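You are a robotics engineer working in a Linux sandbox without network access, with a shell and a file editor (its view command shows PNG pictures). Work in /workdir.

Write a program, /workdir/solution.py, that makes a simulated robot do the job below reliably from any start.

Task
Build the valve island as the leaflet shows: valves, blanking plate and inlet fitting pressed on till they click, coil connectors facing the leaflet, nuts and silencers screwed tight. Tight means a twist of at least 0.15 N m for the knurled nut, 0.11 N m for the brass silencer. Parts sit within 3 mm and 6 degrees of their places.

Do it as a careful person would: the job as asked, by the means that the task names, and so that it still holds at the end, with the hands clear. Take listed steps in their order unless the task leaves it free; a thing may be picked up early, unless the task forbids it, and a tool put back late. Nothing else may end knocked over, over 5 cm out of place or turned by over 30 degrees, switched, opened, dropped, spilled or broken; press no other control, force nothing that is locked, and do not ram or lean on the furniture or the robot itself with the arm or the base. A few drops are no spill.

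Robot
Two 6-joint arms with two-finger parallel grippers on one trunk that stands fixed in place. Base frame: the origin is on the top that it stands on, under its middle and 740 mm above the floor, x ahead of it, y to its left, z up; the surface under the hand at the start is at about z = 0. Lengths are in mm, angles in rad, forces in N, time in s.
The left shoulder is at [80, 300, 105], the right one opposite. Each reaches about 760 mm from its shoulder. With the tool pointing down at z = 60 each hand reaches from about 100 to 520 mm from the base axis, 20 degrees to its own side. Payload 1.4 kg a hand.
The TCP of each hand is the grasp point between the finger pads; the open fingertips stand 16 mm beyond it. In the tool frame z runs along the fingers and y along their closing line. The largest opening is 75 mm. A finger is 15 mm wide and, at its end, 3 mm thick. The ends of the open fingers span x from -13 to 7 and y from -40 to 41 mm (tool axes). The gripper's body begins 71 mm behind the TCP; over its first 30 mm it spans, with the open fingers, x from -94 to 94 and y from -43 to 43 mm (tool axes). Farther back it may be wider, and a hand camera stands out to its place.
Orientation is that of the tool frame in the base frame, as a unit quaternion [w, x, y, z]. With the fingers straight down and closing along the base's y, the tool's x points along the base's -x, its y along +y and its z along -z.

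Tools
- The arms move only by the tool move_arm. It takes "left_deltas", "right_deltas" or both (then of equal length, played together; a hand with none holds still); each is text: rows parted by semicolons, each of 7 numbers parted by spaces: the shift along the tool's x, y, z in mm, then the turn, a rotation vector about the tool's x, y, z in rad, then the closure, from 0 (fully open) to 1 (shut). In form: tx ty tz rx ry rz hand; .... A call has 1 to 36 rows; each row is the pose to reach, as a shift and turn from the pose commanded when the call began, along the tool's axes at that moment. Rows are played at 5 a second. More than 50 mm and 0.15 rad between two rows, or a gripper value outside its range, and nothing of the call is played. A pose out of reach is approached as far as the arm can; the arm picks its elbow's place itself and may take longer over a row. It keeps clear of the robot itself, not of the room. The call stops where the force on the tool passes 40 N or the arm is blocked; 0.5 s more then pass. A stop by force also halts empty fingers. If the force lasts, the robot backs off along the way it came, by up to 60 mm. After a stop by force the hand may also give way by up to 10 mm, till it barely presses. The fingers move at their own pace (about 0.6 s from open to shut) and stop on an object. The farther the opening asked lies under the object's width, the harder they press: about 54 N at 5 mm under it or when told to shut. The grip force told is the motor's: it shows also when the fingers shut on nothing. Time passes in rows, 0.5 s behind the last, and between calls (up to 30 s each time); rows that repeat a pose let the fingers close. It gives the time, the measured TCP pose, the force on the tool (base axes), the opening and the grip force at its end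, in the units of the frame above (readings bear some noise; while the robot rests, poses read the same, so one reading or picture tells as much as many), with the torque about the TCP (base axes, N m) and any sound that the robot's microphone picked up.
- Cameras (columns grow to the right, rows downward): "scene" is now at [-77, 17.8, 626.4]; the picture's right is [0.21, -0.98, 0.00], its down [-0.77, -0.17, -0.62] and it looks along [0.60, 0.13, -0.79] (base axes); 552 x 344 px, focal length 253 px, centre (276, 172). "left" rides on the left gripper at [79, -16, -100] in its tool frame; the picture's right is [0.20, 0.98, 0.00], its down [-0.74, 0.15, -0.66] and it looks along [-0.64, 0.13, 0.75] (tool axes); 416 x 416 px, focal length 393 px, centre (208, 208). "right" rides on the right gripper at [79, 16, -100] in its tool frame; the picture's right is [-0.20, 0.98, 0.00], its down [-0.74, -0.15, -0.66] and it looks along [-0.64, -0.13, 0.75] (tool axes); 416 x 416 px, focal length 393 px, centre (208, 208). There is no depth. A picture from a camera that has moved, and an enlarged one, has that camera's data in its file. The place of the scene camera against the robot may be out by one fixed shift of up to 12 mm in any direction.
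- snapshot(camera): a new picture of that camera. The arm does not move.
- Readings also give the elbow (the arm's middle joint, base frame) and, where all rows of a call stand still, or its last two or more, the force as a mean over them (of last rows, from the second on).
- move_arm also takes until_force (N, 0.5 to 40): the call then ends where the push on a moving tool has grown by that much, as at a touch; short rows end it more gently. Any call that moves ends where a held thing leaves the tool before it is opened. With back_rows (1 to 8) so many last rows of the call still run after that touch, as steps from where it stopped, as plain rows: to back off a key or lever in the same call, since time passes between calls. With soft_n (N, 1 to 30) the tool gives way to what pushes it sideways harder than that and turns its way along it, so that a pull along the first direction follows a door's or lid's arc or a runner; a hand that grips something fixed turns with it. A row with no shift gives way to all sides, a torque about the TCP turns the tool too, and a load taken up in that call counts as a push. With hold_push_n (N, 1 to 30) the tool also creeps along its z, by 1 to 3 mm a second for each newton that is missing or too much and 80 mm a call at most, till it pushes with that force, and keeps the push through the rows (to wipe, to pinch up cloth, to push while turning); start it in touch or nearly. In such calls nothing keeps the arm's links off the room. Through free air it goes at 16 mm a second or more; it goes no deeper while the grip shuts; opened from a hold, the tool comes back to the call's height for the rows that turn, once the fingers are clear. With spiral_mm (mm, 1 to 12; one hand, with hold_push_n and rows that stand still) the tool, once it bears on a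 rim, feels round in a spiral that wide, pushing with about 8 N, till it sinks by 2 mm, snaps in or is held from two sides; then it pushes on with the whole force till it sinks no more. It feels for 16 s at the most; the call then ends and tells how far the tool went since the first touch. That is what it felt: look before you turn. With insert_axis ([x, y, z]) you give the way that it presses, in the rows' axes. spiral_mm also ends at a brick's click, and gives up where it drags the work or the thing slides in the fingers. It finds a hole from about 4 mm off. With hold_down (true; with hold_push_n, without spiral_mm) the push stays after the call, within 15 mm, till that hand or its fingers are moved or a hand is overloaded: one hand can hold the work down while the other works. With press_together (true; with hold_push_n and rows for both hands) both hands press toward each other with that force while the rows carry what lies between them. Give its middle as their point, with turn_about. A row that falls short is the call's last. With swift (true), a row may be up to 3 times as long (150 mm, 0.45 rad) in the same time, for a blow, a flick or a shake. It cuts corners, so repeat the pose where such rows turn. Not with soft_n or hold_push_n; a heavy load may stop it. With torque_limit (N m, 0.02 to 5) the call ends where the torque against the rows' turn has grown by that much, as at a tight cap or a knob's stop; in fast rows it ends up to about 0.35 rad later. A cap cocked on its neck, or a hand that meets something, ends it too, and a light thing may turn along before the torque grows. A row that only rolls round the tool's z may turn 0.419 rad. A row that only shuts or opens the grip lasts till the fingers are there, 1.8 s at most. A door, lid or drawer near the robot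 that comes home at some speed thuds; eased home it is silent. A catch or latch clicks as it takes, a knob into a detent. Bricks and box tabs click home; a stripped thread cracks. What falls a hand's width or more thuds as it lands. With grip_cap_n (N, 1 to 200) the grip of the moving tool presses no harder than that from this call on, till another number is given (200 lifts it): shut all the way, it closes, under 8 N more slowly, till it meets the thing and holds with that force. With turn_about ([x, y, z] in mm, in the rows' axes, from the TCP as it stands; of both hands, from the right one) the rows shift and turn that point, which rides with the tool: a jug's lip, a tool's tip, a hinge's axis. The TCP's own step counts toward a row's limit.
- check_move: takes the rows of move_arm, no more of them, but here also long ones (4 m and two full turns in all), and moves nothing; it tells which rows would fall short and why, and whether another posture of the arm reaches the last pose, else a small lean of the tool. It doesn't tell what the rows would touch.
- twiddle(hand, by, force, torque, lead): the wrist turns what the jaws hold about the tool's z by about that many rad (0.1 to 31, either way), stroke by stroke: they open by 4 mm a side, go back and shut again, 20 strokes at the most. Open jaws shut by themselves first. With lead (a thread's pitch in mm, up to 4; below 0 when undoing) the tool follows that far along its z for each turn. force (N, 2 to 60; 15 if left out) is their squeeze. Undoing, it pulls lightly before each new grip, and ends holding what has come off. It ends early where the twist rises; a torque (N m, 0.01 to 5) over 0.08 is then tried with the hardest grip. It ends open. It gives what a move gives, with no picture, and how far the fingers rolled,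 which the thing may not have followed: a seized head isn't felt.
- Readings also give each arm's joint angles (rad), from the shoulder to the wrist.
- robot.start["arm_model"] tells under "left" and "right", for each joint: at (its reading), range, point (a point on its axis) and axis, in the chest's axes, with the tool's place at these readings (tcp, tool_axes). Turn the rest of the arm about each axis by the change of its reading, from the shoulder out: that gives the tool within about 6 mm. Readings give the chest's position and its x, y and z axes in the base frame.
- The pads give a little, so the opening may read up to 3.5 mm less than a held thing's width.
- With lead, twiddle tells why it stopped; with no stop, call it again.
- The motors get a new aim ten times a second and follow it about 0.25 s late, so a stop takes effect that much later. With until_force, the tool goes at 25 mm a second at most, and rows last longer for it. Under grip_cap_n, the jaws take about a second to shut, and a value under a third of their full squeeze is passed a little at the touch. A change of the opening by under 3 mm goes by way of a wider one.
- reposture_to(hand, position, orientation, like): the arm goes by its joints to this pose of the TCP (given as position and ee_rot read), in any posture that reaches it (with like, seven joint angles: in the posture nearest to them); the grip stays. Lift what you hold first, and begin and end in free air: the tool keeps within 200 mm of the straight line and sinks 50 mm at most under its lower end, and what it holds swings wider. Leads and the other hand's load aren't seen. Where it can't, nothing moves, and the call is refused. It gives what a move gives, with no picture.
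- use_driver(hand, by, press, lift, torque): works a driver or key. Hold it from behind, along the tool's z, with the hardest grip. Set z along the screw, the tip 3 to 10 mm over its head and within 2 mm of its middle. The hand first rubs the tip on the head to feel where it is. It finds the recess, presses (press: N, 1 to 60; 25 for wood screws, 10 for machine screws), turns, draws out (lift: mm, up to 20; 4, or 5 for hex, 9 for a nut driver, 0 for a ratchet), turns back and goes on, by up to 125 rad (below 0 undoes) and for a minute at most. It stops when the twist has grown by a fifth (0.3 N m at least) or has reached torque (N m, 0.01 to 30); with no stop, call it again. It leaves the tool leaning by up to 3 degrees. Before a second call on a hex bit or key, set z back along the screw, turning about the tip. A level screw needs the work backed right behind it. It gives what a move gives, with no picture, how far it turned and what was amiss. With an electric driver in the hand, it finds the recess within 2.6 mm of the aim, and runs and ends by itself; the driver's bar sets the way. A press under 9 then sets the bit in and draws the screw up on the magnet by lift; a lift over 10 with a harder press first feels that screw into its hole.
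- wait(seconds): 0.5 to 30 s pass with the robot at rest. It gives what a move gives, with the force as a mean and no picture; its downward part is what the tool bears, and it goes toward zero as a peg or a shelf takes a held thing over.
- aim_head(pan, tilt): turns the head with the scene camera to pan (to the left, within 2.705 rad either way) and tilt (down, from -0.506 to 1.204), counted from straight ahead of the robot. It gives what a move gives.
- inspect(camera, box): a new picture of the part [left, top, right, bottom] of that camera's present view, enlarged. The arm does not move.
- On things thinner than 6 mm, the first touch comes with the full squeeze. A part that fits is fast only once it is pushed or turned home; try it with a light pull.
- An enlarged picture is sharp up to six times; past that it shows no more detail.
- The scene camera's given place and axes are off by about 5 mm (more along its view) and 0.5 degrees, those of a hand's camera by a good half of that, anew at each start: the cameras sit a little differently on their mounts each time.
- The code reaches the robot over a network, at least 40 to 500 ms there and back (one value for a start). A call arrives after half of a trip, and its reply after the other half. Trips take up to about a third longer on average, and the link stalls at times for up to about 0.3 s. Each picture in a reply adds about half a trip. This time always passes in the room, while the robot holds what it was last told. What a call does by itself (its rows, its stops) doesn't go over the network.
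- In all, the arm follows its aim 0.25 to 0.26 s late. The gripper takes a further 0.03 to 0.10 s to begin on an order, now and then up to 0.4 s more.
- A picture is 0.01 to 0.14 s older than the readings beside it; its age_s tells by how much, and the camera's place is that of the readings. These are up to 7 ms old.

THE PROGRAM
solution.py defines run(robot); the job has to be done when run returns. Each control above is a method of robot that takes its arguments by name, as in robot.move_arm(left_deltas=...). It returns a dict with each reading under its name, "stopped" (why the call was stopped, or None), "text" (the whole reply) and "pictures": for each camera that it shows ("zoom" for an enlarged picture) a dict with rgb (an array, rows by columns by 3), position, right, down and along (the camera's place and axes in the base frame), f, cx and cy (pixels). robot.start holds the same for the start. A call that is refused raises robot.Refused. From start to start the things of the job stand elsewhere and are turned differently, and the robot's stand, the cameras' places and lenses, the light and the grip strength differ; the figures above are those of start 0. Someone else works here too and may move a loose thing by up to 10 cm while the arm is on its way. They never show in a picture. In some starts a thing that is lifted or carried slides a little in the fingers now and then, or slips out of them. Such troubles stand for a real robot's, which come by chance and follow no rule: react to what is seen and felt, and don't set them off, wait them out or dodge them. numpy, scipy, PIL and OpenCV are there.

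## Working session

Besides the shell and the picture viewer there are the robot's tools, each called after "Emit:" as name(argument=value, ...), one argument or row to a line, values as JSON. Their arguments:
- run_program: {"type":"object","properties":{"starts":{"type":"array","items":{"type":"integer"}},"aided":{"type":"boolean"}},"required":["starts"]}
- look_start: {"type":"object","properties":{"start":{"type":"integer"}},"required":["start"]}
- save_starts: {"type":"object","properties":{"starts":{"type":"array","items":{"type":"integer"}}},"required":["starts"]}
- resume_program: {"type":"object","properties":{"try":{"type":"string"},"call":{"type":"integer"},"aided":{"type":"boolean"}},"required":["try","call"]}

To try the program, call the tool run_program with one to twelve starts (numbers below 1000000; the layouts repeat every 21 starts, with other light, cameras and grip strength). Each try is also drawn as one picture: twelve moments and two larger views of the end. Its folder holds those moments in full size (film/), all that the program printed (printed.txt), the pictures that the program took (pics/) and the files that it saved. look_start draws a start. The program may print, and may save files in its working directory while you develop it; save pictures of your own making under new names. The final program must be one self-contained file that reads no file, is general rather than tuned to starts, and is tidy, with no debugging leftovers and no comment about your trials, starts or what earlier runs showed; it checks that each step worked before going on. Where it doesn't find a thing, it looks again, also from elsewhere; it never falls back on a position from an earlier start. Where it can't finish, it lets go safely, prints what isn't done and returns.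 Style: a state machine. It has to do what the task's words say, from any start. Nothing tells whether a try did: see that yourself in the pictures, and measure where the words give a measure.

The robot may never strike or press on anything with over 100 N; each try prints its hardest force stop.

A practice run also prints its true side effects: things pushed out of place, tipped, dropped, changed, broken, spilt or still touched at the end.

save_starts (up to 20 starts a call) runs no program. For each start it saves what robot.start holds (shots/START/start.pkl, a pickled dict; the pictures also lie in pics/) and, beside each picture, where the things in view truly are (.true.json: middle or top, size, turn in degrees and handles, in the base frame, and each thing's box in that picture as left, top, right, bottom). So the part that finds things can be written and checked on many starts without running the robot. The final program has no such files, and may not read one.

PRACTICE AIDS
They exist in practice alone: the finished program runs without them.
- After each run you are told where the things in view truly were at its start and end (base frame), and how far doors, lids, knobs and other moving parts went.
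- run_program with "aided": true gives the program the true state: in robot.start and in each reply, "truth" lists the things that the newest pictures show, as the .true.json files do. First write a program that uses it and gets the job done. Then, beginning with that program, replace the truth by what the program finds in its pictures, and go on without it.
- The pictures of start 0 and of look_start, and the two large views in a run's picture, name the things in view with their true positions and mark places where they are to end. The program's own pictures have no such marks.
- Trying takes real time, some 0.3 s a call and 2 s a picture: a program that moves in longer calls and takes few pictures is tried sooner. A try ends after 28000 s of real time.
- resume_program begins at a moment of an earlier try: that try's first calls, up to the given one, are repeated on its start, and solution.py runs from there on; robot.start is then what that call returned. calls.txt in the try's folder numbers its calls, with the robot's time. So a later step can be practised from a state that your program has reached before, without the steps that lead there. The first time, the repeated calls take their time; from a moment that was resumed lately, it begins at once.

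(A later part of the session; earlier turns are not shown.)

```bash
cd /workdir && cat src/i_plan.py
```

```text
# ----------------------------------------------------------------------------------------------------------
# Planning: ways for an arm, and the grips that bring a part to its place
# ----------------------------------------------------------------------------------------------------------

SELF_MARGIN, TRAVEL_MARGIN = 10.0, 22.0
FOLDED = np.array([0.0, -14.0, 110.0, 82.0, 0.0, 0.0]) * DEG

# Where the pads may take a part: the axis that they close along, the point between them, the width, and a penalty.
VALVE_HOLDS = [(0, (0, -4, 16), 26, 0), (0, (0, -20, 22), 26, 1.5), (0, (0, 20, 19), 26, 2), (0, (0, -27, 28), 26, 5),
               (0, (0, 27, 24), 26, 5), (1, (0, 0, 17), 70, 8), (2, (0, -16, 17), 34, 1)]
STEM_WIDTH, STEM_PENALTY = 8.7, 6
HOLDS = {
    "plate": [(0, (0, 0, 12.5), 26, 0), (0, (0, -20, 12.5), 26, 2), (0, (0, 20, 12.5), 26, 2), (0, (0, 0, 8), 26, 1),
              (0, (0, 0, 4), 26, 1), (1, (0, 0, 12.5), 70, 8), (1, (0, 0, 4), 70, 8), (2, (0, 0, 8), 16, 1)],
    "coil": [(0, (0, -6, 14), 24, 0), (0, (0, -6, 21), 24, 1), (0, (0, -16, 24), 24, 4), (0, (0, 6, 23), 24, 4),
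             (1, (0, 0, 14), 44, 3), (2, (0, -8, 14), 28, 1)],
    "nut": [(0, (0, 0, 12), 22, 0), (0, (0, 0, 8), 22, 1), (0, (0, 0, 5), 22, 2), (2, (0, 0, 8), 16, 4),
            (2, (6, 0, 8), 16, 5)],
    "silencer": [(0, (0, 0, 27), 16, 0), (0, (0, 0, 35), 16, 1.5), (0, (0, 3, 27), 16, 2), (0, (0, -3, 27), 16, 2),
                 (2, (0, 0, 21.5), 43, 5), (2, (4.5, 0, 21.5), 43, 7)],
    "fitting": [(0, (0, 0, 28), 17.5, 0), (0, (0, 0, 34), 17.5, 1.5), (0, (0, 3, 29), 17.5, 2),
                (0, (0, -3, 29), 17.5, 2), (2, (0, 0, 20), 40, 5), (2, (4.5, 0, 20), 40, 7)],
    **{colour: VALVE_HOLDS for colour in VALVE_COLOURS},
}


def bearing(arm, point):
    return math.atan2(*(point - arm.foot)[1::-1])


def clearance(arm, q, obstacles, opening=None, most=TRAVEL_MARGIN):
    """How far the arm and its load keep off the obstacles and off the arm itself; bulky links count 3 mm less."""
    body = arm.body(q, arm.width if opening is None else opening)
    front = body[:1] + ([(arm.load.shape, body[0][1] @ arm.load.T)] if arm.load and opening is None else [])
    own = gap(front + body[1:3], [(FOOT, shift(*arm.foot)), body[5]], SELF_MARGIN)
    if own < SELF_MARGIN:
        return own - SELF_MARGIN
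    return min(gap(front, obstacles, most), gap(body[1:], obstacles, most + 3) - 3, lowest(body[1:]) - 3)


def height(arm, q):
    """Of the lowest point of the hand and its load."""
    hand = arm.body(q, arm.width)[:3]
    return lowest(hand + ([(arm.load.shape, hand[0][1] @ arm.load.T)] if arm.load else []))


def ways_up(arm, q):
    """Postures over q at several levels, reached by the shoulder alone or straight up."""
    found, turned = [], q
    for level in (85, 135, 190):
        while height(arm, turned) < level and turned[1] > -45 * DEG:
            turned = turned - np.eye(6)[1] * DEG
        straight = arm.above(arm.true_pose(q), [max(level - height(arm, q), 0)])[0]
        found += [up for up in (turned, straight, (straight + [q[0], *FOLDED[1:5], q[5]]) / 2)
                  if height(arm, up) > level - 25 and arm.rooms(up).min() > -2 * DEG]
    return list(dict.fromkeys(map(tuple, found)))


def plan_route(arm, goal, obstacles):
    """Joint postures that take the arm to the goal: up, across, if need be folded, and down."""
    @functools.lru_cache(maxsize=None)
    def clear(a, b, enough):
        between = np.linspace(a, b, int(np.abs(np.subtract(b, a)) @ [600, 600, 400, 250, 180, 130] / 35) + 2)
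        return all(min(clearance(arm, q, obstacles), height(arm, q)) >= enough for q in between[1:])

    start, goal = tuple(arm.q), tuple(goal)
    crossings = sorted(itertools.product(*(enumerate(ways_up(arm, np.array(q))) for q in (start, goal))),
                       key=lambda pair: pair[0][0] + pair[1][0])
    routes = [[goal]] * int(norm(offset(arm.true_pose(np.array(goal)), arm.tool)[:2]) < 60)
    routes += [[up, over, goal] for (_, up), (_, over) in crossings]
    routes += [[up, *((q[0], *FOLDED[1:5], roll) for q in (start, goal)), over, goal]
               for (_, up), (_, over) in crossings for roll in (0, -90 * DEG, 90 * DEG)]
    leaving, arriving = (min(clearance(arm, q, obstacles), height(arm, q)) for q in np.array([start, goal]))

    def passable(route, slack):
        needs = [TRAVEL_MARGIN - 4 * slack] * len(route)
        needs[0] = min(needs[0], leaving - 2 - slack)
        needs[-1] = min(needs[-1], arriving - 2 - slack)
        return all(map(clear, [start] + route, route, needs))

    usable = (np.array(route) for slack in (0, 2, 4) for route in routes if passable(route, slack))
    route = next(filter(arm.permits, itertools.islice(usable, 30)), None)
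    if route is None:
        raise Trouble(f"no clear way for the {arm.side} arm")
    return route


def plan_view(world, arm, target, distance=220, roll=0.0, part=None):
    """A posture from which the hand's camera looks down on the target past the fingers, as steeply as it can."""
    sight = unit(arm.mount[:3, 2] - 0.2 * arm.mount[:3, 1])
    poses, costs = [], []
    for tilt, sway, twist, stretch in itertools.product(range(-20, 66, 5), (0, -20, 20),
                                                        (0, -40, 40, -75, 75, -110, 110), (1, 1.25, 1.6, 2)):
        R = pointing_down(bearing(arm, target), tilt * DEG) @ rx(sway * DEG) @ rz(roll + twist * DEG)
        poses.append(pose(R, target - R @ (arm.mount[:3, 3] + distance * stretch * sight)))
        costs.append(math.acos(-R[2] @ sight) / DEG + 40 * stretch + 0.6 * abs(sway) + 0.5 * abs(twist) - 2 * min(tilt, 0))
    postures, room = arm.postures(np.array(poses))
    options, obstacles = [], world.obstacles(arm, part)
    for i in np.argsort(costs):
        q, eye = postures[i], apply(poses[i], arm.mount[:3, 3])
        if options and costs[i] > min(options)[0]:
            break
        if room[i] > 3 * DEG and height(arm, q) > 85 and clearance(arm, q, obstacles, most=25) >= 25:
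            hidden = any(shape.hides(apply(inv(T), [target]), apply(inv(T), eye), -1)[0] for shape, T, _ in obstacles)
            options.append((costs[i] + 70 * hidden + 10 * (45 - arm.self_gap(q, world.arms)), i))
    if not options:
        raise Trouble(f"no view for the {arm.side} hand")
    return postures[min(options)[1]]


@functools.lru_cache(maxsize=None)
def grips(kind):
    """All ways to hold a part: the tool's poses in the part's frame, the widths and the penalties."""
    found = []
    for axis, point, width, penalty in HOLDS[kind]:
        for side in (1,) if kind in ROUND and axis == 0 else (1, -1):
            y, z = side * np.eye(3)[axis], np.eye(3)[axis - 1]
            for turn in np.arange(36) * 10 * DEG:
                tool = pose(np.c_[np.cross(y, z), y, z] @ ry(turn), point) @ shift(*-PAD)
                found.append((tool, width, penalty))
    if kind in VALVE_COLOURS:
        for yaw, tilt in itertools.product(range(0, 360, 15), (-20, 0, 15, 30, 40, 50, 56, 62, 66)):
            tool = pose(pointing_down(yaw * DEG, tilt * DEG), (0, STEM_Y, 48 + abs(tilt) / 8)) @ shift(*-PAD)
            found.append((tool, STEM_WIDTH, STEM_PENALTY))
    return tuple(np.array(column) for column in zip(*found))


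def off_the_table(tools):
    """Which of these poses of the tool keep the hand's camera, heel and fingertips above the table."""
    points, least = np.array([[90, 0, -115, 1], [-99, 0, -58, 1], [7, 0, 16, 1], [-4, 0, 16, 1]]), [19, 5, -1.5, -1.5]
    return (tools[..., 2, :] @ points.T > least).all(-1)


def best_opening(arm, tool, width, obstacles):
    """The opening for fingers that come down round a part of this width, and the play that they then have."""
    q, high = arm.above(tool, (0, 40))
    options = []
    for spare in (9, 6, 4, 2.5):
        opening = min(width + 2 * spare, FULL_OPENING)
        play = min((opening - width) / 2, clearance(arm, q, obstacles, opening, 9))
        if options and play <= options[-1][1] and opening < options[-1][0]:
            break
        options.append((opening, play))
    opening, play = options[-1]
    return opening, min(play, clearance(arm, high, obstacles, opening, 9))


def collide(tools, opening, obstacles):
    """A quick test: which of these poses of the tool, all near one another, put the hand into an obstacle."""
    fingers = finger_shape(opening)
    points = np.vstack([fingers.corners, fingers.rim[fingers.rim[:, 2] > -45][::2], GRIPPER.solids[0].corners, (90, 0, -115)])
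    points = (points @ tools[:, :3, :3].transpose(0, 2, 1) + tools[:, None, :3, 3]).reshape(-1, 3)
    inside = np.zeros(len(points), bool)
    for shape, T, _ in obstacles:
        if shape.distance(apply(inv(T), tools[:1, :3, 3]))[0] < 150:
            local = apply(inv(T), points)
            near = ((local > shape.low - 1) & (local < shape.high + 1)).all(1)
            inside[near] |= shape.distance(local[near]) < 1
    return inside.reshape(len(tools), -1).any(1)


class Move:
    """An arm takes a part that lies at `source` with the tool at `grip` in the part's frame, and brings it to `target`."""

    def __init__(self, arm, grip, width, play, source, target, final):
        self.arm, self.grip, self.width, self.play = arm, grip, width, play
        self.source, self.target, self.final, self.troubles = source, target, final, 0


def plan_move(world, part, slot, aside=False, coming=()):
    """The first move of the cheapest series that brings a part to its slot, or None.

    Between two moves the part is set down, to be taken anew from another side or by the other arm.
    aside: the first move has to end on a free spot of the table.
    coming: things that are not there yet, but are to count as obstacles.
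    """
    tools, widths, penalties = grips(part.kind)
    stops = [part.T, world.M @ shift(z=slot.rests_at) @ slot.seat]
    for spot, rest in itertools.product(world.free_spots(part), rest_poses(part.kind)[:1 if upright(part.T) else None]):
        yaws = [0] if part.kind in ROUND and abs(rest[2, 2]) > 0.9 else np.arange(12) * 30 * DEG
        stops += [pose(rz(yaw), spot) @ rest for yaw in yaws]
    spins = np.array([pose(rz(a)) for a in np.arange(24 if part.kind in ROUND else 1) * 15 * DEG])
    hands = (np.array(stops)[:, None] @ spins)[:, :, None] @ tools

    # A stable part may be let go askew, where the hand would otherwise meet the table.
    askew = np.zeros(hands.shape[:3])
    for _ in range(0 if upright(part.T) or part.kind in ("silencer", "fitting") else 2):
        low = ~off_the_table(hands) & (np.arange(len(stops)) > 1)[:, None, None]
        askew += low
        for side in (-1, 1):
            chosen = low & (side * hands[..., 2, 0] > 0.4)
            hands[chosen] = shift(z=2) @ hands[chosen] @ about(ry(-side * 10 * DEG), PAD)

    slant = np.abs(hands[..., 2, 1])
    usable = (slant < (0.7 if part.stray else 0.14)) & (hands[..., 2, 2] < -0.38) & off_the_table(hands)
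    usable[0] &= hands[0, ..., 2, :] @ [*TIP, 1] > (slant[0] - 0.14) * (widths / 2 + 12) - 1.5
    usable[1:] &= slant[1:] < 0.14
    usable[1] &= not slot.thread or widths < 30
    for stop, width in itertools.product((0, 1), set(widths)):
        chosen = usable[stop] & (widths == width)
        if chosen.any():
            usable[stop, chosen] = ~collide(hands[stop, chosen], width + 5, [*world.obstacles(part, *world.arms), *coming])
    rise = np.zeros(hands.shape)
    rise[1, ..., 2, 3] = slot.meets_at - slot.rests_at + 8
    costs = np.full((len(world.arms), *usable.shape), np.inf)
    for arm, cost in zip(world.arms, costs):
        room = np.minimum(arm.postures(hands[usable])[1], arm.postures((hands + rise)[usable])[1]) / DEG
        room -= 2 * (np.nonzero(usable)[0] == 1)
        cost[usable] = np.where(room > 2.5, np.clip(9 - room, 0, None) ** 2 / 6, np.inf)
        if slot.thread:
            first_stroke = np.cumprod([np.isfinite(np.roll(cost[1], k, 0)) for k in range(12)], 0).sum(0)
            cost[1] += 20 / (1 + first_stroke)
        cost[1] += 25 * np.clip(-0.55 - hands[1, ..., 2, 0], 0, None)
        cost += 4 * hands[..., 2, 0] ** 2 + 30 * slant ** 2 + penalties + 2 * askew + 4 * (arm is not world.arms[0])
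        cost += np.clip(4 - (hands[..., 2, :] @ [*TIP, 1]), 0, None)
        for T in world.failed_poses:
            cost += 6 * (apart(hands, T) < 15)
        for T in world.barred_poses[arm.side]:
            cost[apart(hands, T) < 15] = np.inf

    # Nearness to other things is dear to reckon, so it is added only for the grips of the series that looks best.
    # The longer that goes on, the more of it is put up with.
    plays = {}
    for attempt in range(1200):
        series = cheapest_series(np.where(askew > 0, np.inf, costs), costs, aside)
        if series is None:
            return None
        if plays.keys() >= set(series):
            (a, _, _, g), (_, stop, _, _) = series[:2]
            source, target = (hands[index[1:]] @ inv(tools[g]) for index in series[:2])
            return Move(world.arms[a], tools[g], widths[g], plays[series[0]], source, target, stop == 1)
        for index in set(series) - plays.keys():
            arm, hand, g = world.arms[index[0]], hands[index[1:]], index[3]
            obstacles = [*world.in_the_way_of(arm, part), *coming]
            play = plays[index] = best_opening(arm, hand, widths[g], obstacles)[1]
            fits = gap([(GRIPPER, tools[g]), (CAMERAS[arm.side], tools[g])], [(part.shape, pose())], 4) >= 4
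            costs[index] += max(0.0, 7 - play) ** 2 / 3 if play > 1.2 and fits else np.inf
            own = arm.self_gap(arm.postures(hand)[0], world.arms)
            costs[index] += max(0.0, 35 - own) ** 2 / 30 if own > 0 else np.inf
        costs[tuple(zip(*plays))] -= 0.1 * (attempt > 150)
    return None


def cheapest_series(taking, leaving, aside):
    """Indices (arm, stop, spin, grip), by turns of taking and leaving the part, from stop 0 to stop 1; or None."""
    take, leave = taking.min(2), leaving.min(2)
    to_go = [np.where(np.arange(take.shape[1]) == 1, 0, np.inf)]
    for _ in range(3):
        holding = (leave + to_go[-1][:, None]).min(1, keepdims=True)
        to_go.append(np.minimum(to_go[-1], 8 + (take + holding).min((0, 2))))
    to_go[-1][:1 + aside] = np.inf
    series, stop = [], 0
    while stop != 1:
        onward = leave + to_go.pop()[:, None]
        total = take[:, stop] + onward.min(1)
        if not np.isfinite(total.min()):
            return None
        a, g = np.unravel_index(total.argmin(), total.shape)
        series.append((a, stop, taking[a, stop, :, g].argmin(), g))
        stop = onward[a, :, g].argmin()
        series.append((a, stop, leaving[a, stop, :, g].argmin(), g))
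    return series


def lowest_point(things, R):
    """The point that meets a level surface first, of things that the tool carries at the orientation R."""
    corners = np.vstack([apply(T, shape.corners) for shape, T in things])
    heights = corners @ R[2]
    return corners[heights < heights.min() + 0.8].mean(0)


def plan_press(world, arm, slot, seat):
    """How to bear down on a part at its seat: the tool's pose, the point of it that touches, and the opening.

    The fingers keep off a valve's override button: they straddle it, or touch in front of it. They reach round a coil.
    """
    all_round = range(0, 360, 30)
    touches = [(slot.shape.high * UP, 8, all_round)]
    if slot.kind in VALVE_COLOURS:
        touches = [((0, -4, 34), 14, (90, -90)), ((0, -21, 34), 0, all_round)]
    if slot.kind == "coil":
        touches = [((0, COIL_HOLE_Y, 12), 33, (90, -90)), ((0, COIL_HOLE_Y, 20), 31, (90, -90))]
    obstacles, options = world.obstacles(arm, slot) + [(slot.shape, shift(z=-9) @ seat)], []
    for rank, (point, opening, yaws) in enumerate(touches):
        for tilt, yaw in itertools.product(range(-20, 41, 10), yaws):
            R = pointing_down(yaw_of(seat) + yaw * DEG, tilt * DEG)
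            contact = lowest_point([(finger_shape(opening), pose())], R)
            tool = pose(R, apply(seat, point) - R @ contact)
            postures, room = arm.postures(np.array([shift(z=10) @ tool, tool]))
            if room.min() > 2.5 * DEG and (play := clearance(arm, postures[1], obstacles, opening, 7)) > 2:
                cost = 40 * rank + abs(tilt) / 2 - 3 * play - min(room.min() / DEG, 10) + abs(postures[1, 5])
                options.append((cost + 3 * max(25 - arm.self_gap(postures[1], world.arms), 0), tool, contact, opening))
    if not options:
        raise Trouble("no room to press")
    return min(options, key=lambda option: option[0])[1:]


def useful_shifts(arm, part, obstacles):
    """Clear shifts over the table that take a part into the open and within easy reach of the arm, the best first."""
    found = []
    for heading in bearing(arm, part.middle) + np.arange(24) * 15 * DEG:
        steps = np.r_[0, 24:201:8][:, None] * rz(heading)[:, 0]
        gaps = np.array([gap([(part.shape, shift(*step) @ part.T)], obstacles) for step in steps])
        strain = np.clip(np.abs(norm(part.middle + steps - arm.foot) - 350) - 170, 0, None)
        costs = 0.5 * strain - gaps + 0.1 * norm(steps)
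        costs[np.minimum.accumulate(gaps) < min(gaps[0] - 1, 12)] = np.inf
        if costs.argmin():
            found.append((costs.min(), steps[costs.argmin()]))
    return [step for _, step in sorted(found, key=lambda f: f[0])]


def resting_lift(things, tool, part):
    """How far the tool has to be raised till the things that it carries are clear of a part."""
    lift = 0.0
    for shape, T in things:
        points, down = apply(inv(tool @ T) @ part.T, part.shape.rim), -(tool @ T)[2, :3]
        for planes in (solid.planes for solid in shape.solids):
            pace = planes[:, :3] @ down + 1e-9
            crossings = (planes[:, 3:] + 1 - planes[:, :3] @ points.T) / pace[:, None]
            enter, leave = crossings[pace < 0].max(0), crossings[pace > 0].min(0)
            lift = leave[leave > enter].max(initial=lift)
    return lift


# The tool starts at a pose and moves by a step. Where it can't get down behind the part, it rides on its far edge.
Push = collections.namedtuple("Push", "tool contact step riding")
PUSH_ANGLES = np.array(list(itertools.product((*range(-56, 0, 8), *range(0, 77, 4)), (0, -15, 15),
                                              (0, -45, 45, -70, 70, -90, 90, -105, 105))))


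def plan_push(arm, part, obstacles, opening=0, load=(), margin=2 * DEG):
    """How the closed fingers, or the (shape, pose) that they hold, can push or rake a part to a better place; or None."""
    pusher = [(finger_shape(opening), pose()), *load]
    tilt, sway, roll = PUSH_ANGLES.T * DEG
    turns = pointing_down(bearing(arm, part.middle) + sway, tilt) @ rz(roll)
    contacts = np.array([lowest_point(pusher, R) for R in turns])
    hands = pose(turns, -np.einsum("nij,nj->ni", turns, contacts))
    awkward = np.abs(PUSH_ANGLES) @ [1, 0.2, 0.05]

    def clear(tool, step):
        tools = np.array([shift(*step * share) @ tool for share in np.linspace(0, 1, 6)] + [shift(z=15) @ tool])
        postures, room = arm.postures(tools)
        return (room.min() > margin and all(clearance(arm, q, obstacles, opening, 3) >= 3 for q in postures)
                and all(gap([(shape, T @ held) for shape, held in load], obstacles, 5) >= 5 for T in tools)
                and all(arm.self_gap(q, [arm]) > 5 for q in (*postures, *arm.above(tool, [50]))))

    for step in useful_shifts(arm, part, obstacles)[:7]:
        way, options = unit(step), []
        line = part.middle * [1, 1, 0] + (lowest([(part.shape, part.T)]) + 5) * UP - np.arange(60)[:, None] * way
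        rear = line[np.flatnonzero(part.shape.distance(apply(inv(part.T), line + 5 * UP)) < 0.5).max(initial=0)]
        for beyond in (16, 10):
            tools = shift(*(rear - beyond * way)) @ hands
            hopeful = (contacts[:, 2] > 10) & (arm.postures(shift(z=20) @ tools)[1] > margin)
            for i in sorted(np.flatnonzero(hopeful), key=awkward.__getitem__):
                lift = resting_lift(pusher, tools[i], part)
                edge = resting_lift(pusher, shift(*way * (beyond + 2)) @ tools[i], part)
                tool = shift(z=lift) @ tools[i]
                if 0.3 * beyond + lift <= edge < 34 and clear(tool, step):
                    options.append((awkward[i] - beyond, Push(tool, contacts[i], step, lift > 0)))
                    break
        if options:
            return min(options, key=lambda option: option[0])[1]
    return None


def plan_rake(world, arm, part):
    """A long part that the arm can take by one end to rake in a part beyond its reach, and that move; or None."""
    options = []
    for rake in world.loose:
        if rake is not part and rake.kind in ("plate", "coil", *VALVE_COLOURS):
            tools, widths, _ = grips(rake.kind)
            hands = rake.T @ tools
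            usable = (np.abs(hands[:, 2, 1]) < 0.14) & (hands[:, 2, 2] < -0.45) & off_the_table(hands) & (widths < 30)
            for g in np.flatnonzero(usable & (arm.postures(hands)[1] > 4 * DEG)):
                if all(apart(hands[g], T) > 15 for T in world.failed_poses + world.barred_poses[arm.side]):
                    options.append((apply(inv(tools[g]), rake.shape.corners)[:, 2].max(), rake, tools[g], widths[g]))
    tries = 0
    for _, rake, grip, width in sorted(options, key=lambda option: -option[0]):
        play = best_opening(arm, rake.T @ grip, width, world.in_the_way_of(arm, rake))[1]
        if play > 3 and arm.self_gap(arm.postures(rake.T @ grip)[0], world.arms) > 25 and tries < 5:
            tries += 1
            if plan_push(arm, part, world.in_the_way_of(arm, part), width, [(rake.shape, inv(grip))]):
                return rake, Move(arm, grip, width, play, rake.T, rake.T, False)
    return None


def plan_strokes(arm, centre, drop, opening, obstacles):
    """The longest clockwise run of tool poses whose fingers reach down round a point, and can sink with it by drop."""
    runs = []
    for tilt in (0, 8, 15, 22, 30):
        hand = pose(pointing_down(0, tilt * DEG)) @ shift(*-PAD)
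        hand = shift(z=-lowest([(finger_shape(opening), hand)])) @ hand
        tools = np.array([pose(rz(bearing(arm, centre) + a * DEG), centre) for a in np.arange(105, -106, -7.5)]) @ hand
        postures, room = arm.postures(shift(z=-drop) @ tools)
        room = np.minimum(room, arm.postures(tools)[1])
        usable = [r > 2 * DEG and clearance(arm, q, obstacles, opening, 3) >= 2 for q, r in zip(postures, room)]
        for good, run in itertools.groupby(range(len(tools)), usable.__getitem__):
            run = tools[list(run)]
            runs.append((good * len(run) - 0.15 * tilt, run))
    worth, run = max(runs, key=lambda r: r[0])
    if worth <= 0:
        raise Trouble("no room to turn")
    return run
```

```bash
cd /workdir && cat src/e_arm.py; cat x_drop.py; cat tstray.py
```

```text
# ----------------------------------------------------------------------------------------------------------
# The arms
# ----------------------------------------------------------------------------------------------------------

UPPER_ARM, FOREARM, FOREARM_BEND, WRIST_LINK = 264.0, math.hypot(245, 60), math.atan2(60, 245), 74.0
SHOULDER_OUT, SHOULDER_UP = 20.0, 105.0
WRIST_TO_TCP = np.array([44.0, 0.0, 166.3])
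PAD, TIP = np.array([-2.0, 0.0, 8.0]), np.array([1.0, 0.0, 16.0])
FULL_OPENING, EMPTY = 75.0, 4.0

# What separates the true arm from its motors: six joint offsets, a shift and a tilt of its foot against the head
# camera's view, and the sag of the three pitch joints. The robot's readings are set to be right in one posture.
ERROR_USUAL = np.r_[0, 0, 0, -2 * DEG, np.zeros(10)]
ERROR_SPREAD = np.r_[np.array([1, 1, 1, 3.5, 2, 3]) * DEG, 9, 9, 5, np.array([0.4, 0.4, 0.4, 0.4, 0.5]) * DEG]
TRUE_POSTURE = np.array([0.0, 0.44, 1.33, 1.38, 0.0, 0.0])

# The joints are springs (N mm per rad) with friction: they stop short of their aim, and a pulse must pass a floor.
STIFFNESS = np.array([80, 80, 80, 10, 10, 10]) * 1000.0
FRICTION_LAG = np.array([0.38, 0.16, 0.88, 0.68, 0.72, 0.74]) * DEG
PULSE_FLOOR, PULSE_GAIN = np.array([1.35, 1.45, 1.4, 1.05, 1.05, 1.18]), np.array([1.6, 1.35, 1.45, 2.1, 2.2, 1.9])


class Trouble(Exception):
    """A step did not work; the state machine decides what to do about it."""


def quaternion_matrix(q):
    q = np.asarray(q, float)
    return rot(unit(q[1:]) * 2 * math.atan2(norm(q[1:]), q[0]))


def matrix_quaternion(T):
    v = rotvec(T)
    return [math.cos(norm(v) / 2), *map(float, unit(v) * math.sin(norm(v) / 2))]


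def pointing_down(yaw, tilt=0.0):
    """The tool's orientation with its fingers down, their ends swung by tilt toward the heading yaw."""
    return rz(yaw) @ ry(math.pi - tilt)


class Arm:
    """One arm. Its joints q are: azimuth, shoulder, elbow, wrist pitch, wrist swing and roll, alike on both sides."""

    def __init__(self, robot, side):
        self.robot, self.side = robot, side
        self.sign = -1 if side == "left" else 1
        self.foot = np.r_[robot.start["arm_model"][side]["point"][0][:2], 0.0]
        ranges = np.array(robot.start["arm_model"][side]["range"])[[0, 1, 3, 4, 5, 6]]
        ranges[0], ranges[4] = np.sort(self.sign * ranges[0]), ranges[4] - math.pi / 2
        ranges[2, 0] = FOREARM_BEND + 4 * DEG
        self.low, self.high = ranges.T
        self.errors, self.bias, self.stand = ERROR_USUAL, self.reading_bias(ERROR_USUAL), self.foot_error(ERROR_USUAL)
        self.sightings, self.mount_support = [], 0.5
        self.opening, self.clicks = FULL_OPENING, []
        self.table, self.load, self.calibrated = None, None, False
        self.note(robot.start)
        self.commanded = self.told
        self.swung_out, self.drawn_in = self.parking(-self.sign * 70 * DEG, 262), self.parking(self.q[0], 142)
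        self.home = self.drawn_in
        self.mount = self.told_mount = inv(self.told) @ Picture(robot.start["pictures"][side]).camera

    # Kinematics

    def link_poses(self, q):
        """The upper arm at the shoulder, the forearm at the elbow, the wrist and the tool, for one posture or many."""
        azimuth, shoulder, elbow, pitch, swing, roll = np.transpose(q)
        turn, hand = rz(azimuth), rx(swing) @ rz(roll)
        upper = pose(turn @ ry(shoulder), self.foot + turn @ [SHOULDER_OUT, 0, SHOULDER_UP])
        fore = upper @ pose(ry(elbow), (0, 0, UPPER_ARM))
        wrist = fore @ pose(ry(pitch), (-FOREARM * math.sin(FOREARM_BEND), 0, FOREARM * math.cos(FOREARM_BEND)))
        return upper, fore, wrist, wrist @ pose(hand, hand @ WRIST_TO_TCP + WRIST_LINK * UP)

    def tool_pose(self, q):
        return self.link_poses(q)[3]

    def joints_for(self, T):
        """The inverse of tool_pose, for one pose or many; where one is out of reach, the arm stretches toward it."""
        x, y, z = (T[..., :3, 3] - T[..., :3, :3] @ WRIST_TO_TCP - self.foot).T
        radius, rows = np.hypot(x, y), np.swapaxes(T.T, 0, 1)
        ahead, aside = (x * rows[0] + y * rows[1]) / radius, (x * rows[1] - y * rows[0]) / radius
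        pitch = np.arctan2(ahead[2], rows[2, 2]) % (2 * math.pi)
        out, up = radius - SHOULDER_OUT - WRIST_LINK * np.sin(pitch), z - SHOULDER_UP - WRIST_LINK * np.cos(pitch)
        cosine = (out * out + up * up - UPPER_ARM ** 2 - FOREARM ** 2) / (2 * UPPER_ARM * FOREARM)
        bend = np.arccos(np.clip(cosine, -1, 1))
        shoulder = np.arctan2(out, up) - np.arctan2(FOREARM * np.sin(bend), UPPER_ARM + FOREARM * np.cos(bend))
        elbow = bend + FOREARM_BEND
        return np.array([np.arctan2(y, x), shoulder, elbow, pitch - shoulder - elbow,
                         -np.arcsin(np.clip(aside[2], -1, 1)), np.arctan2(aside[0], aside[1])]).T

    @staticmethod
    def joint_errors(q, errors):
        levers = np.sin(np.cumsum(q[..., 1:4], -1) - [0, FOREARM_BEND, 0]) - [0, 1, 0]
        loads = levers @ np.array([[1, 0, 0], [0.5, 1, 0], [0.2, 0.4, 1]])
        return errors[:6] + (errors[11:] * loads) @ np.eye(3, 6, 1)

    def foot_error(self, errors):
        R = rx(errors[9]) @ ry(errors[10])
        return pose(R, self.foot + errors[6:9] - R @ self.foot)

    def reading_bias(self, errors):
        """The shift from the tool's pose as the robot tells it to where the motors alone would put it."""
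        q = TRUE_POSTURE
        return shift(*(self.tool_pose(q) - self.tool_pose(q + self.joint_errors(q, errors)))[:3, 3])

    def true_pose(self, q):
        return self.stand @ self.tool_pose(q + self.joint_errors(q, self.errors))

    def reckoned(self, q):
        """The joints as the robot reckons them; it is these that it keeps within their ranges and off itself."""
        return self.joints_for(inv(self.bias) @ self.tool_pose(q))

    def rooms(self, q):
        """How far each joint is from its ends; the elbow needs more room toward the straight arm."""
        both = np.array([q + self.joint_errors(q, self.errors), self.reckoned(q)])
        return np.minimum((both - self.low) / [1, 1, 4, 1, 1, 1], self.high - both).min(0)

    def postures(self, T):
        """The joints that truly bring the tool to one pose or many, and the least room that they have to their ends."""
        true = self.joints_for(inv(self.stand) @ T)
        q = true - self.joint_errors(true - self.errors[:6], self.errors)
        return q, self.rooms(q).min(-1)

    def solve(self, T, margin=DEG):
        q, room = self.postures(T)
        if np.min(room) < margin:
            raise Trouble("a pose is out of reach")
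        return q

    def above(self, T, heights):
        """Postures so far over the pose T, along the pads; the tool leans where it has to, and backs off the arm's base."""
        out = (T[:3, 3] - self.foot) * [1, 1, 0]
        leaning = np.array([nudge(T, np.r_[0, 0, 0, np.cross(unit(out), UP) * lean * DEG]) for lean in range(45)])
        way = UP + np.clip((150 - norm(out)) / 50, 0, 1) * unit(out)
        way -= T[:3, 1] * (way @ T[:3, 1])
        options = (self.postures(shift(*way * height) @ leaning) for height in heights)
        return [q[np.argmax(np.minimum(room, 2.5 * DEG))] for q, room in options]

    def parking(self, azimuth, radius):
        return self.joints_for(pose(pointing_down(azimuth), self.foot + rz(azimuth) @ [radius, 0, 140]))

    def shapes_at(self, poses, opening):
        hand = (finger_shape(round(opening)), GRIPPER, CAMERAS[self.side])
        return [(shape, poses[3]) for shape in hand] + list(zip(LINKS, poses))[::-1]

    def body(self, q, opening):
        """The shapes of the fingers, the gripper, the camera, the wrist, the forearm and the upper arm."""
        return self.shapes_at(self.stand @ np.array(self.link_poses(q + self.joint_errors(q, self.errors))), opening)

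    def self_gap(self, q, arms):
        """How far, as the robot reckons it, the hand keeps off the pole, the arm's own base and the other arm, parked."""
        body = self.shapes_at(self.link_poses(self.reckoned(q)), 40)
        robot = [(POLE, pose()), body[5]] + [(FOOT, shift(*arm.foot)) for arm in arms]
        robot += [link for arm in arms if arm is not self for link in arm.body(arm.home, arm.width)]
        return gap(body[:4], robot, 45)

    def jacobian(self, q, point=(0, 0, 0)):
        """Shift of a point of the tool, and turn of the tool, for each joint."""
        at = shift(*point)
        here = self.true_pose(q) @ at
        return np.array([offset(T, here) for T in self.true_pose(q + 1e-5 * np.eye(6)) @ at]).T / 1e-5

    @property
    def q(self):
        return self.joints_for(self.bias @ self.told)

    @property
    def aim(self):
        return self.joints_for(self.bias @ self.commanded)

    @property
    def tool(self):
        return self.true_pose(self.q)

    def learn(self, tool, spread):
        """Takes in where the camera says that the tool truly is, and fits the arm's errors to all such sightings."""
        spread = spread + np.diag(np.array([0.8, 0.8, 0.8, 0.004, 0.004, 0.004]) ** 2)
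        others = [s for s in self.sightings if apart(s[0], self.told, 200) > 30]
        self.sightings = others[:4] + others[4:][-12:] + [(self.told, tool, np.linalg.inv(np.linalg.cholesky(spread)))]
        told, seen, whitening = zip(*self.sightings)

        def misses(scaled):
            errors = ERROR_USUAL + scaled * ERROR_SPREAD
            q = self.joints_for(self.reading_bias(errors) @ told)
            expected = self.foot_error(errors) @ self.tool_pose(q + self.joint_errors(q, errors))
            return np.array([white @ offset(a, b) for white, a, b in zip(whitening, seen, expected)])

        scaled = (self.errors - ERROR_USUAL) / ERROR_SPREAD
        for turn in range(3):
            miss = misses(scaled)
            trust = 1 / np.sqrt(1 + (norm(miss) / 6) ** 2) if turn else np.ones(len(miss))
            J = np.array([((misses(scaled + d) - miss) * trust[:, None]).ravel() / 1e-4
                          for d in 1e-4 * np.eye(len(scaled))]).T
            scaled = scaled - np.linalg.solve(J.T @ J + np.eye(len(scaled)),
                                              J.T @ (miss * trust[:, None]).ravel() + scaled)
        self.errors = ERROR_USUAL + scaled * ERROR_SPREAD
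        self.bias, self.stand = self.reading_bias(self.errors), self.foot_error(self.errors)

    # Readings and pictures

    def note(self, reply):
        self.told = pose(quaternion_matrix(reply[self.side + "_ee_rot"]), reply[self.side + "_position"])
        self.width, self.squeeze = reply[self.side + "_gripper_width"], reply[self.side + "_grasp_force"]
        self.force, self.moment = np.array(reply[self.side + "_ft_force"]), np.array(reply[self.side + "_moment"])
        self.text, self.stopped = reply["text"], reply["stopped"]
        self.listen(reply)

    def listen(self, reply):
        """Notes where the hand was when a catch was heard to take hold (snap) or to let go (pop)."""
        sounds = re.findall(r"snap|pop", " ".join(re.findall(r"heard:.*", reply["text"])))
        self.clicks += [(apply(self.tool, PAD), sound) for sound in sorted(sounds, reverse=True)]

    def picture(self, points=None, margin=0.0):
        """A picture of the hand's camera once it has stopped swaying, enlarged round these points if any are given."""
        for _ in range(4):
            if points is None:
                reply = self.robot.snapshot(camera=self.side)
            else:
                whole = Picture(self.robot.start["pictures"][self.side], self.tool @ self.mount)
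                reply = self.robot.inspect(camera=self.side, box=zoom_box(whole, points, margin))
            picture = Picture(reply["pictures"][self.side if points is None else "zoom"])
            self.listen(reply)
            before, self.told = self.told, picture.camera @ inv(self.told_mount)
            picture.camera = self.tool @ self.mount
            if apart(before, self.told, 200) < 3:
                break
            trace("swaying", apart(before, self.told, 200))
            self.note(self.robot.wait(seconds=0.5))
        return picture

    def covers(self, margin=1.0):
        """The fingers, the gripper and the load, as things that hide edges from the hand's camera."""
        load = [(self.load.shape, self.tool @ self.load.T, margin)] if self.load else []
        return [(finger_shape(round(self.width, 1)), self.tool, margin), (GRIPPER, self.tool, margin)] + load

    def find_fingers(self):
        """Finds the camera's true place on the hand from the open fingertips."""
        tool, outline = self.tool, fingertip_outline(self.width)
        tips = apply(tool, [[0, side * self.width / 2, 6] for side in (-1, 1)])
        pictures, fits = [self.picture(tip, 18) for tip in tips], []
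        for tip, picture in zip(tips, pictures):
            slid = apply(search(outline, tool, picture, tip, 11, grain=0.5) @ inv(tool), tip) - tip
            fits.append(fit_edges(outline, shift(*slid) @ tool, pictures, [4, 4, 4, 1e-5, 1e-5, 1e-5], reach=4, rounds=7))
        fit = max(fits, key=lambda f: f.support)
        trace("finger fit", [f.support for f in fits])
        show("finger0", pictures[0], [(outline, fit.T)])
        show("finger1", pictures[1], [(outline, fit.T)])
        if fit.support > self.mount_support:
            self.mount, self.mount_support = inv(fit.T) @ tool @ self.mount, fit.support

    # Moving

    def anchor(self):
        """Makes the pose that the arm stands in the commanded one, so that the next rows start from a known pose."""
        T = self.tool_pose(np.clip(self.joints_for(self.told), self.low + DEG, self.high - DEG))
        try:
            self.note(self.robot.reposture_to(hand=self.side, position=T[:3, 3].tolist(),
                                              orientation=matrix_quaternion(T)))
            self.commanded = T
        except self.robot.Refused:
            if self.stopped or "out of reach" in self.text:
                self.commanded = self.told

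    def rows(self, poses, openings):
        """The text that commands these poses; a turn runs on past half a circle, rather than jump to the other side."""
        rows, turn = [], np.zeros(3)
        for D, opening in zip(inv(self.commanded) @ poses, openings):
            turns = rotvec(D) - np.outer([0, 2 * math.pi], unit(rotvec(D)))
            turn = turns[norm(turns - turn).argmin()]
            rows.append(" ".join(f"{v:.6f}" for v in (*D[:3, 3], *turn, 1 - opening / FULL_OPENING)))
        return "; ".join(rows)

    def in_steps(self, path, pace=1):
        """The poses to command for a row of postures, with as many put between as the length of a row asks for."""
        steps = [self.commanded]
        for a, b in zip([self.aim, *path], path):
            n, excess = 0, 2.0
            while excess > 1:
                n = max(n + 1, int(n * excess))
                poses = self.tool_pose(self.reckoned(np.linspace(a, b, n + 1)).clip(self.low + 0.004, self.high - 0.004))
                moves = np.array([offset(B, A) for A, B in zip(poses, poses[1:])])
                excess = max(norm(moves[:, :3]).max() / 42, norm(moves[:, 3:]).max() / 0.13) / pace
            steps += list(poses[1:])
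        return np.array(steps[1:])

    def play(self, path, opening=None, pace=1.0, pressing=False, **options):
        """Commands a row of joint postures, with what it takes to bear the load. False if the arm fell short."""
        if self.load:
            path = [self.pushing(q, -WEIGHTS[self.load.kind], self.load.middle) for q in path]
        if pace > 1:
            options["swift"] = True
        steps = self.in_steps(path, pace)
        wanted = np.atleast_1d(self.opening if opening is None else opening).clip(0, FULL_OPENING)
        openings = np.r_[wanted, np.full(len(steps) - len(wanted), wanted[-1])]
        for i in range(0, len(steps), 36):
            rows = self.rows(steps[i:i + 36], openings[i:i + 36])
            self.note(self.robot.move_arm(**{self.side + "_deltas": rows}, **options))
            self.commanded, self.opening = steps[i:i + 36][-1], float(openings[i:i + 36][-1])
            if self.load and self.width < EMPTY:
                raise Trouble(f"the {self.load.kind} has slipped out")
            if self.stopped and "blocked" not in self.stopped and not pressing:
                raise Trouble(f"the {self.side} arm was stopped: {self.stopped}")
            if self.stopped or "out of reach" in self.text:
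                self.anchor()
                return False
        return True

    def permits(self, path, last=36):
        """Whether the robot, which keeps the arm off itself, would play so many last rows of a path in full."""
        steps = self.in_steps(path, 2.5)
        if len(steps) > 36:
            steps = np.concatenate([steps[np.linspace(0, len(steps) - 11, 26).astype(int)], steps[-10:]])
        reply = self.robot.check_move(**{self.side + "_deltas": self.rows(steps, [self.opening] * len(steps))})
        short = re.search(r"fall short: row [\d, ]*?(\d+) \(", reply["text"])
        return not short or int(short[1]) <= len(steps) - last

    @staticmethod
    def lag(q, ways):
        """How far friction holds each joint back when it moves these ways; it grows with the weight on the joint."""
        upper, fore, hand = np.sin(np.cumsum(q[1:4]) - [0, FOREARM_BEND, 0])
        weight = np.abs([0, upper + 0.7 * fore + 0.15 * hand, 1, hand, 0, 0])
        return ways * (FRICTION_LAG + weight * ([0, 1.02, 0, 0.2, 0, 0] - ways * [0, 0.22, 0.1, 0.15, 0, 0]) * DEG)

    def settle(self, T, point=(0, 0, 0), across=0.4, along=2.0, turn=1.0 * DEG):
        """Brings a point of the tool to where the pose T has it, within so much across and along the way it dips.

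        Friction holds a joint against small commands, so it is tapped along by short pulses, and only as many
        joints as the remaining miss needs are moved.
        """
        def excess(d):
            return max(norm(d[:2]), abs(d[2]), norm(d[3:]))

        boost = np.ones(6)
        for _ in range(12):
            q = self.q
            J, measure = self.jacobian(q, point), np.eye(6)
            measure[:2, 2] = -J[:2, 1] / J[2, 1]
            measure /= np.array([across, across, along, turn, turn, turn])[:, None]
            J, miss = measure @ J, measure @ offset(T @ shift(*point), self.tool @ shift(*point))
            if excess(miss) < 1:
                return True
            for joints in ([3, 4], [0, 3], [0, 3, 4, 5], [0, 1, 3, 4, 5], [0, 1, 2, 3, 4, 5]):
                free = np.isin(range(6), joints)
                for _ in range(2):
                    A = J * free
                    step = np.linalg.solve(A.T @ A + np.eye(6) / (6 * DEG) ** 2, A.T @ miss)
                    free &= self.rooms(q + step + self.lag(q, np.sign(step))) > 0
                if excess(miss - J @ step) < 0.75:
                    break
            step *= min(1.0, 2.5 * DEG / np.abs(step).max()) * (np.abs(step) > 0.03 * DEG)
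            lag = self.lag(q, np.sign(step)) * boost
            rows = [lag * PULSE_FLOOR + PULSE_GAIN * step]
            if np.abs(step[:3]).max() > 0.6 * DEG:
                rows = [lag + step * share for share in (0.5, 1, 1)]
            if not step.any() or not self.play(q + [*rows, step]):
                return False
            short = (step - (self.q - q)) * np.sign(step) / (np.abs(step) + 0.1 * DEG)
            boost = (boost + 0.18 * short.clip(-1, 1)).clip(0.6, 1.7)
        return False

    def line(self, start, end, step):
        """Joint postures along the straight way between two true poses of the tool."""
        d = offset(end, start)
        n = int(max(norm(d[:3]) / step, norm(d[3:]) / 0.1)) + 1
        return self.solve(np.array([nudge(start, d * (i + 1) / n) for i in range(n)]), -2 * DEG)

    def follow(self, path, opening=None, pace=1.0):
        """Plays a path with each joint sent ahead by what friction holds it back."""
        ways = np.clip(np.diff([self.q, *path], axis=0) / (0.4 * DEG), -1, 1)
        ahead = [q + 0.9 * self.lag(q, way) for q, way in zip(path, ways)]
        return self.play(ahead + [ahead[-1], path[-1]], opening, pace)

    def dip(self, depth, point):
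        """Lowers a point of the tool by the shoulder alone, which keeps it from drifting sideways; below zero it rises."""
        q, shoulder = self.q, np.eye(6)[1]
        angle = -depth / self.jacobian(q, point)[2, 1]
        lag, shares = self.lag(q, np.sign(angle) * shoulder), np.linspace(0, 1, int(abs(depth) / 2) + 2)[1:]
        self.play([q + lag + shoulder * angle * share for share in shares])

    def pushing(self, q, force, point):
        """The aim with which a point of the tool bears down with this force while the joints stand at q."""
        return q - self.jacobian(q, point)[2] * force / STIFFNESS

    def push(self, force, point):
        aim = self.pushing(self.q, force, point)
        self.play([*np.linspace(self.aim, aim, 4)[1:], aim], pressing=True)

    def grip(self, openings, force=200.0):
        """Moves the fingers through these openings while the joints rest where they are."""
        return self.play([self.q] * len(openings), openings, grip_cap_n=force)


# dev only: drops the load on its way to the island, records what lies astray
_START=int(re.search(r'start(\d+)',os.getcwd())[1]); _rng=np.random.default_rng(_START); _D={'done':set(),'at':None}
_NAME={'coil':'coil','nut':'nut','plate':'plate','silencer':'silencer','fitting':'fitting'}
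_all_slots=island_slots
def island_slots(order):
    S=_all_slots(order)
    if _START//21%3==0: return [s for s in S if s.kind in('silencer','fitting','plate','red','green')]
    return [s for s in S if 'red' in str(s) or 'blue' in str(s)] if _START//21%3==1 else [s for s in S if 'green' in str(s) or 'yellow' in str(s)]
def _screw(job): job.slot.fast=job.slot.done=True; return State.CHOOSE
Job.screw=_screw
_travel=Worker.travel
def _drop_travel(w,goal):
    job,arm=_S['job'],w.arm
    if not(arm.load and job.move.final and not job.pushed) or id(job.slot) in _D['done']: return _travel(w,goal)
    _D['done'].add(id(job.slot))
    if job.slot.kind in VALVE_COLOURS and not any(s.filled for s in job.world.slots): return _travel(w,goal)
    steps=arm.in_steps(np.repeat(plan_route(arm,goal,w.world.obstacles(arm)),2,0)[:-1])
    k=max(2,int(np.argmax(norm((steps[:,:3,3]-steps[-1,:3,3])[:,:2])<=_rng.uniform(0,70)))+1)
    steps=np.concatenate([steps[:k],[steps[k-1]]*7]); op=[0]*k+[min(arm.width+14,75)]*3+[0]*4
    for i in range(0,len(steps),36):
        arm.note(arm.robot.move_arm(**{arm.side+'_deltas':arm.rows(steps[i:i+36],op[i:i+36])})); arm.commanded=steps[i:i+36][-1]
    arm.opening=0.0; _D.update(at=_S['t'],slot=job.slot,look=apply(arm.tool,PAD),before=_S['truth'])
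    trace('DROPPED',job.slot,apply(inv(job.world.M),_D['look']))
    if arm.width<EMPTY: raise Trouble('the %s has slipped out'%arm.load.kind)
    return _travel(w,goal)
Worker.travel=_drop_travel
_rec=Job.recover
def _recover(job):
    nxt=_rec(job); p=_D.pop('look',None)
    if p is None: return nxt
    w,W,kind=job.worker,job.world,_D['slot'].kind
    try:
        w.face(p*[1,1,0]+40*UP,240); job.arm.picture()
        new=[t for t in _S['truth'] if kind in t['name'] and not any(np.abs(np.subtract(t['centre'],q.middle)[:2]).max()<20 for q in W.loose if q is not job.part and q.kind==kind)
             and not any(s.filled and s.kind==kind and norm(apply(W.M@s.seat,s.shape.centre)-t['centre'])<18 for s in W.slots)]
        trace('LANDED',kind,[(apply(inv(W.M),t['centre']),t['tilt'],t['foot_top_z']) for t in new])
        t=min(new,key=lambda t:norm(t['centre']-p),default=None)
        if t and (t['foot_top_z'][0]>3 or min(abs(t['tilt']-a) for a in (0,90,180))>6):
            w.set_opening(75); c=np.array(t['centre']); ps=[]; zs=[]
            for roll in SIDES:
                w.face(c+_rng.uniform(-20,20,3),240,roll); ps.append(w.sight(15)); z=job.arm.picture(c,SHAPES[kind].radius+22); z.camera,z.covers=ps[-1].camera,ps[-1].covers; zs.append(z)
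            job.head.whole._tones=None
            _dump({'pics':[_pd(x) for x in ps],'zooms':[_pd(x) for x in zs],'job':job,'t':t,'truth':_S['truth'],'kind':kind,'hand':p},'d%04d.pkl'%_S['n'])
    except Trouble as e: trace('no record',e)
    _D['at']=_S['t']
    return nxt
Job.recover=_recover
_cp=checkpoint
def checkpoint(job,state):
    s,W=_D.get('slot'),job.world
    if _D['at'] and (s.filled or job.slot is not s and job.arm.load): _D['at']=None
    if _D['at'] and _S['t']>_D['at']+150 and not job.arm.load and state.name in('CHOOSE','PEER','SEARCH'):
        trace('GIVEN UP',s); _D['at']=None; COUNTS[s.kind]-=1; W.astray.discard(s.kind); job.patience=PATIENCE; job.peers_left=0; job.slot=None
        W.loose=[p for p in W.loose if p.kind!=s.kind or not p.stray and p.middle[2]<30 and p.quality>CERTAIN and not p.checked]
        if s.kind not in('coil','nut'): W.slots=[x for x in W.slots if s not in (x,x.under,x.under and x.under.under)]
    _cp(job,state)
exec(open("dv.py").read())
from multiprocessing import Pool
key=sys.argv[1]
def one(f):
    d=_load(f); J=d['job']; W=J.world; kind=d['kind']; t=d['t']; c=np.array(t['centre']); ps=[pp(z) for z in d[key]]
    fixed = W.fixtures[:2]+[(RACK,W.M@shift(-100,125),2)]+W.fixtures[3:] + [(OUTLETS, W.M, 2)] + [(s.shape, W.M @ s.seat, 2) for s in W.slots if s.filled]+[(p.shape,p.T,2) for p in W.loose if p is not J.part and p.quality>CERTAIN]
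    t0=time.process_time()
    s=find_stray([Novelty(p,J.arm.table,c,fixed+p.covers) for p in ps],kind,c,fixed,*([25 if key=='zooms' else 130] if len(sys.argv)>2 else []))
    txt='%s %s %.0fs '%(f[14:-4],kind,time.process_time()-t0)+(_fmt([s.quality,s.middle-c,int(math.acos(s.T[2,2])/DEG),t['tilt']]) if s else 'NONE')
    return txt,[label(overlay(p,[(s.shape,s.T)] if s else []),f[14:-4] if i==0 else '') for i,p in enumerate(ps)]
with Pool(2) as P: R=P.map(one,[f for f in sorted(glob.glob('runs/04*/d[01]*.pkl')) if re.search(os.environ.get('ONLY',''),f)],1)
print('\n'.join(r[0] for r in R)); grid(sum((r[1] for r in R),[]),9 if len(R)>6 else 6,.45 if len(R)>6 else .6)
```

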